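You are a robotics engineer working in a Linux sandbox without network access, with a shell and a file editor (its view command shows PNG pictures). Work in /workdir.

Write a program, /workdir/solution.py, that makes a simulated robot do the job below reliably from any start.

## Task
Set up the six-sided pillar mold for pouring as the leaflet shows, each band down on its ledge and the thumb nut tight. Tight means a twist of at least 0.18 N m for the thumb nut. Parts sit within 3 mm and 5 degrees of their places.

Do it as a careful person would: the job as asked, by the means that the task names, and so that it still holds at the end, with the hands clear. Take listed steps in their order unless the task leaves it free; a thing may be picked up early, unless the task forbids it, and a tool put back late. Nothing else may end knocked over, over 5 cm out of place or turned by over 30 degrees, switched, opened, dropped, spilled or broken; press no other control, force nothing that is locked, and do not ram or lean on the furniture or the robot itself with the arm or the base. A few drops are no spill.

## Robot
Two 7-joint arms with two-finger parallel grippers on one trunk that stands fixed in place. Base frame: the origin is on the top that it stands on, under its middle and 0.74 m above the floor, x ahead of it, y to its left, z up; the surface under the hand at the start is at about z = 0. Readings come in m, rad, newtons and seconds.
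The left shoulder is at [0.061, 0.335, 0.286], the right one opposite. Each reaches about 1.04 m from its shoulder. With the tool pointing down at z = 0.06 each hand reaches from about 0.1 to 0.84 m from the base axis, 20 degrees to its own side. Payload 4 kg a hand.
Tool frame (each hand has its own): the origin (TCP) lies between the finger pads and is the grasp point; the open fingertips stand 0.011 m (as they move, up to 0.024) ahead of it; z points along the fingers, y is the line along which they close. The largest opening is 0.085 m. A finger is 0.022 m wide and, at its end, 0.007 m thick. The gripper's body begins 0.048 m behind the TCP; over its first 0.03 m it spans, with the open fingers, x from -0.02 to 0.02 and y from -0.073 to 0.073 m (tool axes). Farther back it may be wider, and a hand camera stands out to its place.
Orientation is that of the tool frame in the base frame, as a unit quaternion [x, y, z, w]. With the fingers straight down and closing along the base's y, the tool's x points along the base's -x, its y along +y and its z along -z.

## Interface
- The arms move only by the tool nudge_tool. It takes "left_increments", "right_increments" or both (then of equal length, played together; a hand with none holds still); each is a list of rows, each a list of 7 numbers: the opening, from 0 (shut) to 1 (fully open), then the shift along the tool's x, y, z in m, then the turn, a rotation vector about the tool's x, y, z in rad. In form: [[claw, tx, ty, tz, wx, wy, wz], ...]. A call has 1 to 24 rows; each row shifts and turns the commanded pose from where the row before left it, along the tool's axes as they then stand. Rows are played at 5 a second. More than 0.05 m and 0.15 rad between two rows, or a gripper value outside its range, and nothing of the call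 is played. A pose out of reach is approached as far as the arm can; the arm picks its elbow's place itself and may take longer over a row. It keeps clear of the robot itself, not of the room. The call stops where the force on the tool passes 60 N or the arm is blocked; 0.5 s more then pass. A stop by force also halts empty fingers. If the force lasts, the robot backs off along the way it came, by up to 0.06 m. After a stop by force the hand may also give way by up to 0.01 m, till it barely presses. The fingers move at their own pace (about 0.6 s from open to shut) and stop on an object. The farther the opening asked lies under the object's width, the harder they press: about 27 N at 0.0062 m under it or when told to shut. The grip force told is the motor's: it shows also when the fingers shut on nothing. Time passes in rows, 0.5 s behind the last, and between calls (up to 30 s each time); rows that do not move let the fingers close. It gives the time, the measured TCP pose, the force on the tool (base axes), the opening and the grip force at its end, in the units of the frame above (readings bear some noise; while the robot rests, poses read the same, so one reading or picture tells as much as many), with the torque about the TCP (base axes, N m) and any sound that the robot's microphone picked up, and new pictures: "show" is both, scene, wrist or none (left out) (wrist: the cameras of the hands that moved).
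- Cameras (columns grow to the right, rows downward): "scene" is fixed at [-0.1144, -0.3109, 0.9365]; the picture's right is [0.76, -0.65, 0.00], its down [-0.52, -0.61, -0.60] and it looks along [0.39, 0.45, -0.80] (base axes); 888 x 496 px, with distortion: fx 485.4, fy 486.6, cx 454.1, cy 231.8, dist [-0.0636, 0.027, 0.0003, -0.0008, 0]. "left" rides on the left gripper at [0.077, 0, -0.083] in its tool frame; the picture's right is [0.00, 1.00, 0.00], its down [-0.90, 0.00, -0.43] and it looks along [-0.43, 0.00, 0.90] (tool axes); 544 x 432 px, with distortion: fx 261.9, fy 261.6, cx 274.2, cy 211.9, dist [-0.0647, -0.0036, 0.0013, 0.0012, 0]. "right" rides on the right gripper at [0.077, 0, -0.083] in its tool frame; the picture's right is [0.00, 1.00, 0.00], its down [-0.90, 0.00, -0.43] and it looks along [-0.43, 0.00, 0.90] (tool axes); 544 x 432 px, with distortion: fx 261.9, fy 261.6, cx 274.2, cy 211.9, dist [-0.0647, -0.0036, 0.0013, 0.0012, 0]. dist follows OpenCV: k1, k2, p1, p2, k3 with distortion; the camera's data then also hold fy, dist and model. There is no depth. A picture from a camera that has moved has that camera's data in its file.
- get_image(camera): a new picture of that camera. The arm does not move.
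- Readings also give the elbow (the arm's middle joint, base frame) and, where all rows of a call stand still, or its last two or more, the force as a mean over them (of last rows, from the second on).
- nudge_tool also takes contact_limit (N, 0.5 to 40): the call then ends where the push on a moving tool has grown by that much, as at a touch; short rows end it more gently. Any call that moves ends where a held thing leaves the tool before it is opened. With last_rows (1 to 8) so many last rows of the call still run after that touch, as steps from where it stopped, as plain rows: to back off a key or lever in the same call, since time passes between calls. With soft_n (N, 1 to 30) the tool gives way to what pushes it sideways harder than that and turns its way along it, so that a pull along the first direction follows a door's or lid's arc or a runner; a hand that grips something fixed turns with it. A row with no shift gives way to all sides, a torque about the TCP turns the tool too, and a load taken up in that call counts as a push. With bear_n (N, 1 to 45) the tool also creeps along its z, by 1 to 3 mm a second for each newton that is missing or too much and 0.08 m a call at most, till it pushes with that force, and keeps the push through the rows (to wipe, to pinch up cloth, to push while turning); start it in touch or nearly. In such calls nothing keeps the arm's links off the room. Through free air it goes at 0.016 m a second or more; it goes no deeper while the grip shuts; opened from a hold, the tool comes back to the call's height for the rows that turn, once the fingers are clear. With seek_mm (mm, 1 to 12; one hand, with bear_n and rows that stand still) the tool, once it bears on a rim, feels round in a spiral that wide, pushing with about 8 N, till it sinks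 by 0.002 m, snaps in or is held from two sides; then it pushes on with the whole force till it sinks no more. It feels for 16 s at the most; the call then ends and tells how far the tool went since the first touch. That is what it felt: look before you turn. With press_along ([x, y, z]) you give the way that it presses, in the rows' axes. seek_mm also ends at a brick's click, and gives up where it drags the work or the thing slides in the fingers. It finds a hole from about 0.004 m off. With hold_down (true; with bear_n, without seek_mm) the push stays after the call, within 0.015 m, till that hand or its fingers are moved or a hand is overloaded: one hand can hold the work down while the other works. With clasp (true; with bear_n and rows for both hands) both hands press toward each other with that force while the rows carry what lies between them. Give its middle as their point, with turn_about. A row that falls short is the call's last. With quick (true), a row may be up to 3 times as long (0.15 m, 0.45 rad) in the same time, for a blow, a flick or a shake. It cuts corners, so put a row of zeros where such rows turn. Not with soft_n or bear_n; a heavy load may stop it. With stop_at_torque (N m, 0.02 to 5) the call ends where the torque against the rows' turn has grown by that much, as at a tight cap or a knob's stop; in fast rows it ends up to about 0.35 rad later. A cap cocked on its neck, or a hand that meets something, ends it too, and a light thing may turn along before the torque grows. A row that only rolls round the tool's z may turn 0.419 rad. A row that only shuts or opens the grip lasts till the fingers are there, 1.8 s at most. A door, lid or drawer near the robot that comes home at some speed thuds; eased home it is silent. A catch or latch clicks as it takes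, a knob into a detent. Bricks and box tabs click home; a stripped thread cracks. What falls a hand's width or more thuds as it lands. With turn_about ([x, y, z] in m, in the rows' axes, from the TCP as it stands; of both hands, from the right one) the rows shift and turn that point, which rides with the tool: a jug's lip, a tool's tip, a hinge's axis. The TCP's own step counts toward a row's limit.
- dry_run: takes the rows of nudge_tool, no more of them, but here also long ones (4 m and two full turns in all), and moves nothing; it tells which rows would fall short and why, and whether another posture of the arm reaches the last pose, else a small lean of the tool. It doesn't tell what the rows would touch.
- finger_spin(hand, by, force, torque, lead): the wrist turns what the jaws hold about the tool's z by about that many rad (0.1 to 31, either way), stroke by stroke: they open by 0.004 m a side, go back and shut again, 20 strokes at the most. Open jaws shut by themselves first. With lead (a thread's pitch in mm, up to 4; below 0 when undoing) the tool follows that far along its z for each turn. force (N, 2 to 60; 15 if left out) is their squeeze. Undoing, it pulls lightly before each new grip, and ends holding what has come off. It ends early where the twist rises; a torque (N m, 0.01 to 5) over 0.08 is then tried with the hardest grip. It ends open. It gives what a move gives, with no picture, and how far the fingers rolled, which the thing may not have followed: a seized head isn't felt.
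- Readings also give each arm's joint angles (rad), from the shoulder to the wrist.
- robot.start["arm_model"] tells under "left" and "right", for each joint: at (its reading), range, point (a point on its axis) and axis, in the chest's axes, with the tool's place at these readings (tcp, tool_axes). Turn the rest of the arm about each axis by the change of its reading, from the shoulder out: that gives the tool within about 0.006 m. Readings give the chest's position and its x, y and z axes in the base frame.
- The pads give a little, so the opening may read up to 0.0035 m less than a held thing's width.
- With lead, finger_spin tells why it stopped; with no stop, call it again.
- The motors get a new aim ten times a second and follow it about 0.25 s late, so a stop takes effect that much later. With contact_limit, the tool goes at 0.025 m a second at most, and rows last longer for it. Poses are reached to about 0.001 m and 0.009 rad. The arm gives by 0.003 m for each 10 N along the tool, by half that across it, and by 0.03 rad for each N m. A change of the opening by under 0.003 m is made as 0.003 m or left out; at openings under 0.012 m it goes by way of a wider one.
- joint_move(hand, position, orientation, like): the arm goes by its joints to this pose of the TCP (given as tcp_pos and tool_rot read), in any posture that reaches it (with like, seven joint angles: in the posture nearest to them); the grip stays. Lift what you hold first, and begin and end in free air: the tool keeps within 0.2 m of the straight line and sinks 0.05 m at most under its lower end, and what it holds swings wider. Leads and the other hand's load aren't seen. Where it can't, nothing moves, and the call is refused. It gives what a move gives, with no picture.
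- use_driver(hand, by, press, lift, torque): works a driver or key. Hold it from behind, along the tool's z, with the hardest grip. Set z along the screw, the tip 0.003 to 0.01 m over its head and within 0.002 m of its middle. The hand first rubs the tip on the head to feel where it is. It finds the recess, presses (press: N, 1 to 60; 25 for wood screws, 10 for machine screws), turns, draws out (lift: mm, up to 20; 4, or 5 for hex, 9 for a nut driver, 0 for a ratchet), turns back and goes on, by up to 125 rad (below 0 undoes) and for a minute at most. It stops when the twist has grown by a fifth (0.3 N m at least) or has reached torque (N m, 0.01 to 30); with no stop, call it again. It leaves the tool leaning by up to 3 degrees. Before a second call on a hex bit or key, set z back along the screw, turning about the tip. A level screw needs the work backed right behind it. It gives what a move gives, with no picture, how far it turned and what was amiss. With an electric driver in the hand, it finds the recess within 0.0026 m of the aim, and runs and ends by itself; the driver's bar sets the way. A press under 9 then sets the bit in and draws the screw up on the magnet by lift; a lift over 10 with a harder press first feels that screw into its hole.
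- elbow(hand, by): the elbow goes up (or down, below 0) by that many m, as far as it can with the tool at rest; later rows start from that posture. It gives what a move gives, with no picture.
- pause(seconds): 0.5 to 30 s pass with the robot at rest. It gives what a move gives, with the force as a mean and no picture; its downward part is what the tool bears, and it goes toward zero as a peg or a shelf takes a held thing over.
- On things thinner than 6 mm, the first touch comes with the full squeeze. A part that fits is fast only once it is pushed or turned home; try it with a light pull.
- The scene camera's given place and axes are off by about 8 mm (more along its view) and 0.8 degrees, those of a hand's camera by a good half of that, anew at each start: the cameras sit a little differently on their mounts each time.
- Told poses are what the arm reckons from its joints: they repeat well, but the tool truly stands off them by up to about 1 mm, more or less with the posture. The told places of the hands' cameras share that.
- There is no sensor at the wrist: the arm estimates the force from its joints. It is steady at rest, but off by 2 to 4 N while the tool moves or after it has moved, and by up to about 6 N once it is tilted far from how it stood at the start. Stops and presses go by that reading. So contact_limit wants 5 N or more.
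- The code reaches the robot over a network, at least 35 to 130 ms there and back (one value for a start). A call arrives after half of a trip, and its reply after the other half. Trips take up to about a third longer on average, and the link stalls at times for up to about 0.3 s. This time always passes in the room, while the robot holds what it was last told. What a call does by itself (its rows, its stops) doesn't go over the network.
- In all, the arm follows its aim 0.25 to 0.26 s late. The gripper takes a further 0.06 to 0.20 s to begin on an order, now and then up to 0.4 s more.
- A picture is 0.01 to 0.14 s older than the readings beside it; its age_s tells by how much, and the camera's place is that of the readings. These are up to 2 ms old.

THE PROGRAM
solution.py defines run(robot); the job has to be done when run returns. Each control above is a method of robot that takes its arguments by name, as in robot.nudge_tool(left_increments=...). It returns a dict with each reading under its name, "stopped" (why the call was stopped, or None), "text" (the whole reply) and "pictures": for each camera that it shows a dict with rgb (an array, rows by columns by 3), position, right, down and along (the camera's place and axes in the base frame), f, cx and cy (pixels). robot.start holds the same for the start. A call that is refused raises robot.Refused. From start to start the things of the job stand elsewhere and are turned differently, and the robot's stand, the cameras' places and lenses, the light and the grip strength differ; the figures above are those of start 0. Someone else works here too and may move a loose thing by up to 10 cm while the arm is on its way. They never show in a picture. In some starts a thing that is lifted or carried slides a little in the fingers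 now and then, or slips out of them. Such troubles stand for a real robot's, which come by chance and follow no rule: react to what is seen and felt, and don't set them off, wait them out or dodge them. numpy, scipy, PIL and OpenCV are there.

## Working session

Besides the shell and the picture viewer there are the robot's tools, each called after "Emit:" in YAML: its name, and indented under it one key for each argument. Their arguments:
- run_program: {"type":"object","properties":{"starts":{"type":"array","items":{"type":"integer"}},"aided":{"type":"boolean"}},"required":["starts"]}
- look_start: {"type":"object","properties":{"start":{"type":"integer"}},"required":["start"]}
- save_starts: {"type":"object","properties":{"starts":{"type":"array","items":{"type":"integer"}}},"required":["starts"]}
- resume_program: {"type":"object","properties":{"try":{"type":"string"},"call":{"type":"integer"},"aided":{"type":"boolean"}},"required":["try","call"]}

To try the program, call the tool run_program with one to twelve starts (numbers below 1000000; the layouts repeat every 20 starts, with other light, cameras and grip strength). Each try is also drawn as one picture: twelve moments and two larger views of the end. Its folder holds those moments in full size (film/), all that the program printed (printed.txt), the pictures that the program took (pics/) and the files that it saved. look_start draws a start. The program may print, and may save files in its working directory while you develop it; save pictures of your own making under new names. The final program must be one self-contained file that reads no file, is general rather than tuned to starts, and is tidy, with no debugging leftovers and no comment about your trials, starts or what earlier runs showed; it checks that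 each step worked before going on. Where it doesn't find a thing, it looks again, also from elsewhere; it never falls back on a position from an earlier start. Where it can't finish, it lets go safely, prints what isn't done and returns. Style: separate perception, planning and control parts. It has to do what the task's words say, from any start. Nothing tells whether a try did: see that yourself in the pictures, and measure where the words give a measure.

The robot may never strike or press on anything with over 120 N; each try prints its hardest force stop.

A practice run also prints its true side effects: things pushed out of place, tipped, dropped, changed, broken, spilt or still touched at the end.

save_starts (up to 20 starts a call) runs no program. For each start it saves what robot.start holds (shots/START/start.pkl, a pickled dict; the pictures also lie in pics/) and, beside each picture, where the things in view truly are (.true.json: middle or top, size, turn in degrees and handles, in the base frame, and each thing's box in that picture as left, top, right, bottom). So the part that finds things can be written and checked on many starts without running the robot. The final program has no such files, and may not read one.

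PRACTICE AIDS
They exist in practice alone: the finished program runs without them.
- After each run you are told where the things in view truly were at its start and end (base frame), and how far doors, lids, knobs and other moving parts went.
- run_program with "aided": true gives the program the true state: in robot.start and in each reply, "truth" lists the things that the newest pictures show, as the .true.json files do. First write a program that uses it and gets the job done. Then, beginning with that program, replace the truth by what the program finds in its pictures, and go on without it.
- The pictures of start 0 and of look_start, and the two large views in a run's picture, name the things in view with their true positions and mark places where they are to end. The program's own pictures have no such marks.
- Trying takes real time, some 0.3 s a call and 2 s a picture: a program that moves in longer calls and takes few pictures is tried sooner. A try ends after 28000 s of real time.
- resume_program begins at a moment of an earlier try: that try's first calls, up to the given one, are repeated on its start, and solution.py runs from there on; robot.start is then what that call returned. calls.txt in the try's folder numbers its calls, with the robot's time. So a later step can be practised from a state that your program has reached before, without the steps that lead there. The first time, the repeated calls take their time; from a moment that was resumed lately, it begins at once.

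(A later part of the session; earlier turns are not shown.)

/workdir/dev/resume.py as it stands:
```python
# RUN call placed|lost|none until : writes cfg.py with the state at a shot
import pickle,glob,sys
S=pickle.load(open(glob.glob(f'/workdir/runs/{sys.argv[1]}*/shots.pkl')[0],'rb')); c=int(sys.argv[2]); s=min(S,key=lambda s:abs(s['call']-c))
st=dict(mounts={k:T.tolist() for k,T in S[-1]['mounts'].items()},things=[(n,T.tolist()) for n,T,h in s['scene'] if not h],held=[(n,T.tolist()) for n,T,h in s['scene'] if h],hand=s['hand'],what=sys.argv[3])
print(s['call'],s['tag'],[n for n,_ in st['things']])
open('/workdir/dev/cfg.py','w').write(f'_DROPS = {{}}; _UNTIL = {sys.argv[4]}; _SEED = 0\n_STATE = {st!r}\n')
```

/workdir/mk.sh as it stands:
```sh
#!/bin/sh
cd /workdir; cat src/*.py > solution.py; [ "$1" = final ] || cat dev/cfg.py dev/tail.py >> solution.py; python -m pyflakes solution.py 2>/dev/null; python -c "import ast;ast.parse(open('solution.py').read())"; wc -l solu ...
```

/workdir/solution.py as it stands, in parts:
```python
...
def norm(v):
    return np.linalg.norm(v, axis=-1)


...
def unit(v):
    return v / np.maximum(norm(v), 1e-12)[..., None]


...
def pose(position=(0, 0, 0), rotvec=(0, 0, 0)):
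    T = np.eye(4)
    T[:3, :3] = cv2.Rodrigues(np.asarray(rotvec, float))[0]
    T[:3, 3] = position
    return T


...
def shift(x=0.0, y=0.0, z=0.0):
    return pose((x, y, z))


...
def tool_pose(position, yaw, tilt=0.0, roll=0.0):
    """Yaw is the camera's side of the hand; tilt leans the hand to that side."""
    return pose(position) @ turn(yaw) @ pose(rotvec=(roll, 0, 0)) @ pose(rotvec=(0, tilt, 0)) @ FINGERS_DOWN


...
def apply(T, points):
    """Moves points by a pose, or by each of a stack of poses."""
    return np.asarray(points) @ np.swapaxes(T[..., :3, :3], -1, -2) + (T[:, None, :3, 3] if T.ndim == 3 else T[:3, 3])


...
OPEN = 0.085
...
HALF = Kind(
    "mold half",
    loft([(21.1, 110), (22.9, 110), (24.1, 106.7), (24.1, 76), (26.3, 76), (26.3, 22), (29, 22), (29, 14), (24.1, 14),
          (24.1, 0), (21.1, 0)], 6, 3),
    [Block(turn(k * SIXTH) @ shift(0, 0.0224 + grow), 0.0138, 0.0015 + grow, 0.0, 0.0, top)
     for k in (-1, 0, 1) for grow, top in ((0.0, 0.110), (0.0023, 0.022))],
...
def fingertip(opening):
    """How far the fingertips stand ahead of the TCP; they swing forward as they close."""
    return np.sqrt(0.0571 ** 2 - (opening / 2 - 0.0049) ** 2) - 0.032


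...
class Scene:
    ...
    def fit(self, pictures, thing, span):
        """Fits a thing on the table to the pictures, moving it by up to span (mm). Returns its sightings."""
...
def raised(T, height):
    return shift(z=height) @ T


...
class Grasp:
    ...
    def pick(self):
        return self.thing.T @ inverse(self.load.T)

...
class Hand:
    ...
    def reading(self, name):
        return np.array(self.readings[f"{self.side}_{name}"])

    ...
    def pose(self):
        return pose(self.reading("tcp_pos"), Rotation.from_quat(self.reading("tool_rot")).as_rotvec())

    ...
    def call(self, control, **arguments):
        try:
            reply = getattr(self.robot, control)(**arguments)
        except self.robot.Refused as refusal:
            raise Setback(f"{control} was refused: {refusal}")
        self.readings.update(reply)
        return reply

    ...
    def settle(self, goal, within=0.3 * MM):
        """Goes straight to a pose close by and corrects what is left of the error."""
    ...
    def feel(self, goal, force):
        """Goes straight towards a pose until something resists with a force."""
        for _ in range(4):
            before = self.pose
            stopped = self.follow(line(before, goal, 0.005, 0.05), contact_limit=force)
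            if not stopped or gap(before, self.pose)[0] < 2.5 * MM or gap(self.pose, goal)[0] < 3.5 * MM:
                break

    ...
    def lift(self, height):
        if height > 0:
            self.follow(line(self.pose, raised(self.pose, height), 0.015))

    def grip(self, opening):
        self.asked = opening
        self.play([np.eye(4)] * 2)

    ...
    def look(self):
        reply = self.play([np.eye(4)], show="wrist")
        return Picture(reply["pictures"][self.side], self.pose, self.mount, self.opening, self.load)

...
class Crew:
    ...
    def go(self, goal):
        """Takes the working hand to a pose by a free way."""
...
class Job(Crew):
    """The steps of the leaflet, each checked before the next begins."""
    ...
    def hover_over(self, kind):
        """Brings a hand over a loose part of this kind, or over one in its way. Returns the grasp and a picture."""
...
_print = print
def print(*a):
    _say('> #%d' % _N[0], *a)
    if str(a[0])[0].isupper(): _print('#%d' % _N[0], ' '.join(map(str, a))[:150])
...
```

```bash
cd /workdir; export OMP_NUM_THREADS=1; cp dev/old/solution_061.py solution.py; cut -c1-200 runs/063_start262/log.txt | sed 's/array//g' | grep -v "foot\|in mold\|half 4" | head -60
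```

```text
   #0 grasp ('right', 'mold half', ([0.   , 0.034, 0.018]), False, 0.004, ([32.,  0.,  0.]), ([0.17 , 0.211, 0.051]))
   #5 grip 0.0320 -> 0.0324 F 0.1
   #7 track mold half True [179.7 196.1] -147.8 agr 0.41
   #7 track mold half True [179.8 196.1] -147.8 agr 0.40
   #12 feel left [-0.8 -0.2 -1.1] F [ 0.3 -0.2  1.8]
   #17 grip 0.0000 -> 0.0000 F 35.0
   #18 grip 0.0320 -> 0.0321 F 0.1
> #18 Setback: the mold half is not between the fingers as it should be.
   #40 found mold half 3  [(([0.16 , 0.228, 0.015]), 90)]
   #40 grasp ('right', 'mold half', ([0.   , 0.034, 0.018]), False, 0.004, ([-148.,    0.,   -0.]), ([0.18 , 0.197, 0.051]))
   #43 track mold half True [189.4 182.2] -147.3 agr 0.40
   #44 grip 0.0320 -> 0.0324 F 0.0
   #47 track mold half True [189.7 182.9] -147.5 agr 0.43
   #47 track mold half True [189.7 182.7] -147.4 agr 0.42
   #52 feel left [-0.1  0.1  0. ] F [-0.5 -0.2  1.1]
   #53 grip 0.0000 -> 0.0000 F 35.7
   #54 grip 0.0320 -> 0.0321 F 0.4
> #54 Setback: the mold half is not between the fingers as it should be.
   #75 found mold half 3  [(([0.169, 0.214, 0.015]), 90)]
   #75 grasp ('right', 'mold half', ([0.   , 0.034, 0.018]), False, 0.004, ([33., -0.,  0.]), ([0.189, 0.183, 0.051]))
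   #77 track mold half True [199.1 167.6] -147.4 agr 0.43
   #78 grip 0.0320 -> 0.0324 F 0.1
   #80 track mold half True [198.7 167.3] -147.4 agr 0.44
   #80 track mold half True [198.8 167.4] -147.3 agr 0.44
   #85 feel left [ 0.4  0.3 -0.4] F [0.4 0.7 1.8]
   #90 grip 0.0000 -> 0.0000 F 32.1
   #91 grip 0.0320 -> 0.0321 F 0.7
> #91 Setback: the mold half is not between the fingers as it should be.
   #111 found mold half 3  [(([0.18 , 0.199, 0.015]), 90)]
   #111 grasp ('right', 'mold half', ([0.   , 0.034, 0.018]), False, 0.004, ([-148.,    0.,   -0.]), ([0.2  , 0.168, 0.051]))
   #114 track mold half True [209.3 152.3] -147.7 agr 0.40
   #114 track narrow band False [108.7 -28. ] 23.7 agr 0.00
   #115 grip 0.0320 -> 0.0324 F 0.1
   #117 track mold half True [209.5 153. ] -147.8 agr 0.44
   #117 track mold half True [209.5 152.9] -147.7 agr 0.42
   #122 feel left [-0.2 -0.3 -0.3] F [0.4 0.3 0.9]
   #126 grip 0.0000 -> 0.0000 F 32.1
   #127 grip 0.0320 -> 0.0321 F 0.1
> #127 Setback: the mold half is not between the fingers as it should be.
   #147 found mold half 3  [(([0.19 , 0.184, 0.014]), 90)]
   #147 grasp ('right', 'mold half', ([0.   , 0.034, 0.018]), False, 0.004, ([32., -0.,  0.]), ([0.21 , 0.152, 0.051]))
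   #149 track mold half True [219.2 137. ] -147.9 agr 0.48
   #150 grip 0.0320 -> 0.0316 F 0.1
   #152 track mold half True [219.1 136.2] -148.0 agr 0.45
   #152 track mold half True [219.1 136.3] -148.1 agr 0.47
   #157 feel left [-0.1 -0.4 -0.7] F [-1.1 -0.4  1.3]
   #162 grip 0.0000 -> 0.0000 F 35.0
   #163 grip 0.0320 -> 0.0321 F 0.1
> #163 Setback: the mold half is not between the fingers as it should be.
   #184 found mold half 3  [(([0.2  , 0.168, 0.014]), 90)]
   #184 grasp ('right', 'mold half', ([0.   , 0.034, 0.018]), False, 0.004, ([-148.,    0.,   -0.]), ([0.22 , 0.137, 0.051]))
   #188 track mold half True [228.6 122.5] -147.6 agr 0.42
   #188 track narrow band False [108.7 -28. ] 23.7 agr 0.00
   #189 grip 0.0320 -> 0.0324 F 0.1
   #191 track mold half True [228.4 123.7] -147.7 agr 0.43
   #191 track mold half True [228.8 122.7] -147.7 agr 0.43
   #196 feel left [ 0.2 -0.6 -0.6] F [ 0.4 -0.7  2.5]
   #201 grip 0.0000 -> 0.0000 F 36.2
   #202 grip 0.0320 -> 0.0321 F 0.4
> #202 Setback: the mold half is not between the fingers as it should be.
```

```bash
cd /workdir; export OMP_NUM_THREADS=1; python dev/resume.py 058_start262 152 none 3; ./mk.sh; cat >> solution.py <<'E'

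def _exp(job):
    sc = job.scene
    grasp, ov = job.hover_over(HALF); h, th = job.hand, grasp.thing
    side = np.sign(grasp.pick[:3, 1] @ th.T[:3, 2])
    def say(t): _print(t, 'z %.4f' % h.pose[2, 3], 'open', h.opening, 'F', h.reading('force'), h.reading('finger_force'))
    # (name, z of both faces, tip heights at both faces, margin)
    for name, z0, z1, y0, y1, margin in (('A+1', .014, .022, .0275, .0275, .008), ('C12', 0, .022, .0215, .0272, .012), ('C20', 0, .022, .019, .0272, .012), ('B', 0, .076, .019, .025, .008)):
        h.grip(0.04); job.go(grasp.near); sc.fit([h.look()], th, 20); sc.fit([h.look()], th, 4)
        a, b = apply(th.T, (0, y0, z0)), apply(th.T, (0, y1, z1)); w = norm(b - a)
        x, y, z = side * unit(b - a)
        T = tool_pose((a + b) / 2, np.arctan2(x, -y), 0, -np.arcsin(z)) @ shift(z=-fingertip(w))
        _print(name, 'half', th.middle, 'w %.4f' % w)
        h.grip(min(OPEN, w + margin)); h.settle(raised(T, 0.03)); h.feel(T, 10); h.settle(T); say(' at')
        h.grip(0.0); say(' shut')
        if h.opening > 0.004:
            h.lift(0.005); say(' lift5'); h.lift(0.03); say(' lift35'); h.look(); h.call('pause', seconds=3); say(' pause')
            h.feel(T, 8); say(' down')
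        h.grip(min(OPEN, w + margin)); h.lift(0.04)
Job.build = _exp
Job.withdraw = lambda self: None
E
```

```text
152 next_move take hover_over look ['leaflet', 'foot', 'wick pin', 'seal', 'mold half', 'wide band', 'narrow band', 'thumb nut', 'centering cap', 'mold half']
2537 solution.py
```

Emit:
resume_program:
  try: "058_start262"
  call: 672

```text
start 262: the program ran to its end; ended at 1847 s after 64 calls; force stops 0; side effects: none; picture: runs/064_start262/film.png
truly, at the start (base frame, m): mold foot middle [0.393, 0.024, 0.015], turned -71.0 degrees; wick pin middle [0.404, 0.206, 0.064], turned 93.0 degrees; mold seal middle [0.313, 0.289, 0.012], turned -161.0 degrees; mold half middle [0.262, 0.11, 0.055], turned 84.0 degrees; mold half middle [0.334, 0.446, 0.055], turned 71.0 degrees; wide band middle [0.246, -0.013, 0.008], turned 2.0 degrees; narrow band middle [0.111, -0.028, 0.008], turned -36.0 degrees; centering cap middle [0.474, -0.166, 0.008], turned 177.0 degrees; thumb nut middle [0.151, 0.102, 0.01], turned 83.0 degrees; leaflet middle [0.613, 0.158, 0.133], turned -93.0 degrees
truly, at the end (base frame, m): mold foot middle [0.393, 0.024, 0.015], turned -71.0 degrees; mold seal middle [0.394, 0.024, 0.029], turned 169.0 degrees; mold half middle [0.383, 0.033, 0.075], turned 50.0 degrees; mold half middle [0.141, 0.261, 0.014], turned -148.0 degrees; wide band middle [0.246, -0.013, 0.008], turned 2.0 degrees; narrow band middle [0.111, -0.028, 0.008], turned -36.0 degrees; thumb nut middle [0.151, 0.102, 0.01], turned 83.0 degrees
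A+1 half [0.15  0.243 0.015] w 0.0080
 at z 0.0530 open 0.0159 F [ 1.3  0.6 -0.4] 0.1
 shut z 0.0530 open 0.0 F [ 1.4  0.6 -0.4] 35.8
C12 half [0.15  0.242 0.015] w 0.0227
 at z 0.0483 open 0.0348 F [0.8 0.  1. ] 0.1
 shut z 0.0500 open 0.0 F [ 0.9 -0.3  4.5] 35.9
C20 half [0.144 0.251 0.015] w 0.0235
 at z 0.0463 open 0.0359 F [-0.7 -0.2  3. ] 0.0
 shut z 0.0471 open 0.0 F [-0.1 -0.3  3.2] 36.1
B half [0.14  0.26  0.015] w 0.0762
#64 Giving up: the right hand did not get to its place.
#64 Not done: mold half, wide band, narrow band, centering cap, thumb nut
```

```bash
cd /workdir; cp solution.py dev/exp9.py; cp dev/old/solution_061.py solution.py
```

```text
(no output)
```

```bash
cd /workdir; export OMP_NUM_THREADS=1; cp -r src dev/old/src_ledge_attempt; cp dev/old/src_059/*.py src/; ./mk.sh final; cmp solution.py dev/old/solution_061.py && echo "identical to the tried version"; ls runs/061_start344; for d in runs/059_* runs/061_*; do [ -f $d/solution.py ] && cmp $d/solution.py solution.py; done; grep -nE "pickle|truth|open\(|_DROPS|traceback|TODO|start [0-9]" solution.py; awk 'length>120' solution.py | wc -l; python -c "import solution; print(solution.run)"; rm -rf __pycache__
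python - <<'E'
import glob,cv2,numpy as np
ims=[]
for d in sorted(glob.glob('runs/059_*')+glob.glob('runs/061_*')):
    f=sorted(glob.glob(d+'/film/*'))
    f=[x for x in f if 'scene' in x] or f
    im=cv2.imread(f[-1]); h,w=im.shape[:2]
    im=cv2.resize(im[int(.15*h):int(.85*h),int(.25*w):int(.8*w)],(480,340)); cv2.putText(im,d[-3:],(5,25),0,0.8,(0,0,255),2); ims.append(im)
print(f[-3:])
cv2.imwrite('dev/ends.png',np.vstack([np.hstack(ims[i:i+4]) for i in range(0,12,4)]))
E
```

```text
2396 solution.py
identical to the tried version
calls.txt
film
film.png
pics
printed.txt
solution.py
0
<function run at 0x7f81ab77ae80>
['runs/061_start344/film/09_489s.png', 'runs/061_start344/film/10_603s.png', 'runs/061_start344/film/11_805s.png']
```

View /workdir/dev/ends.png

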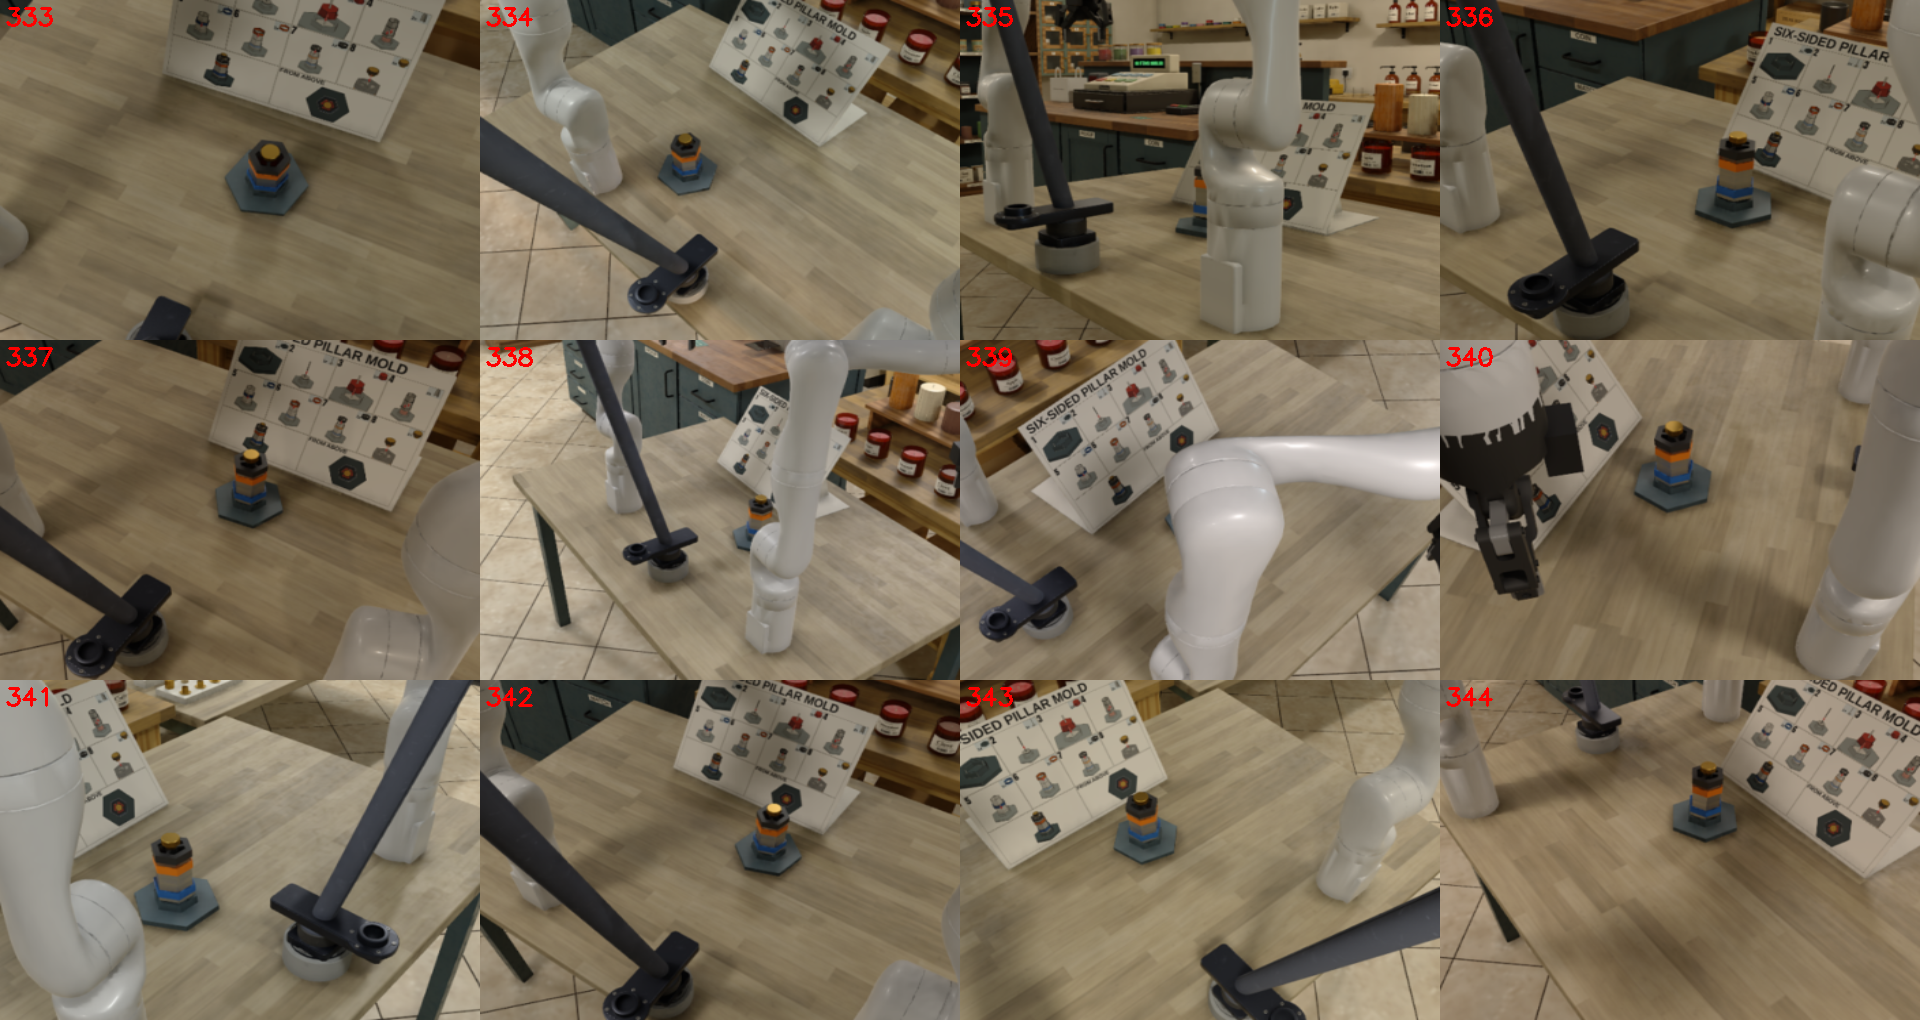

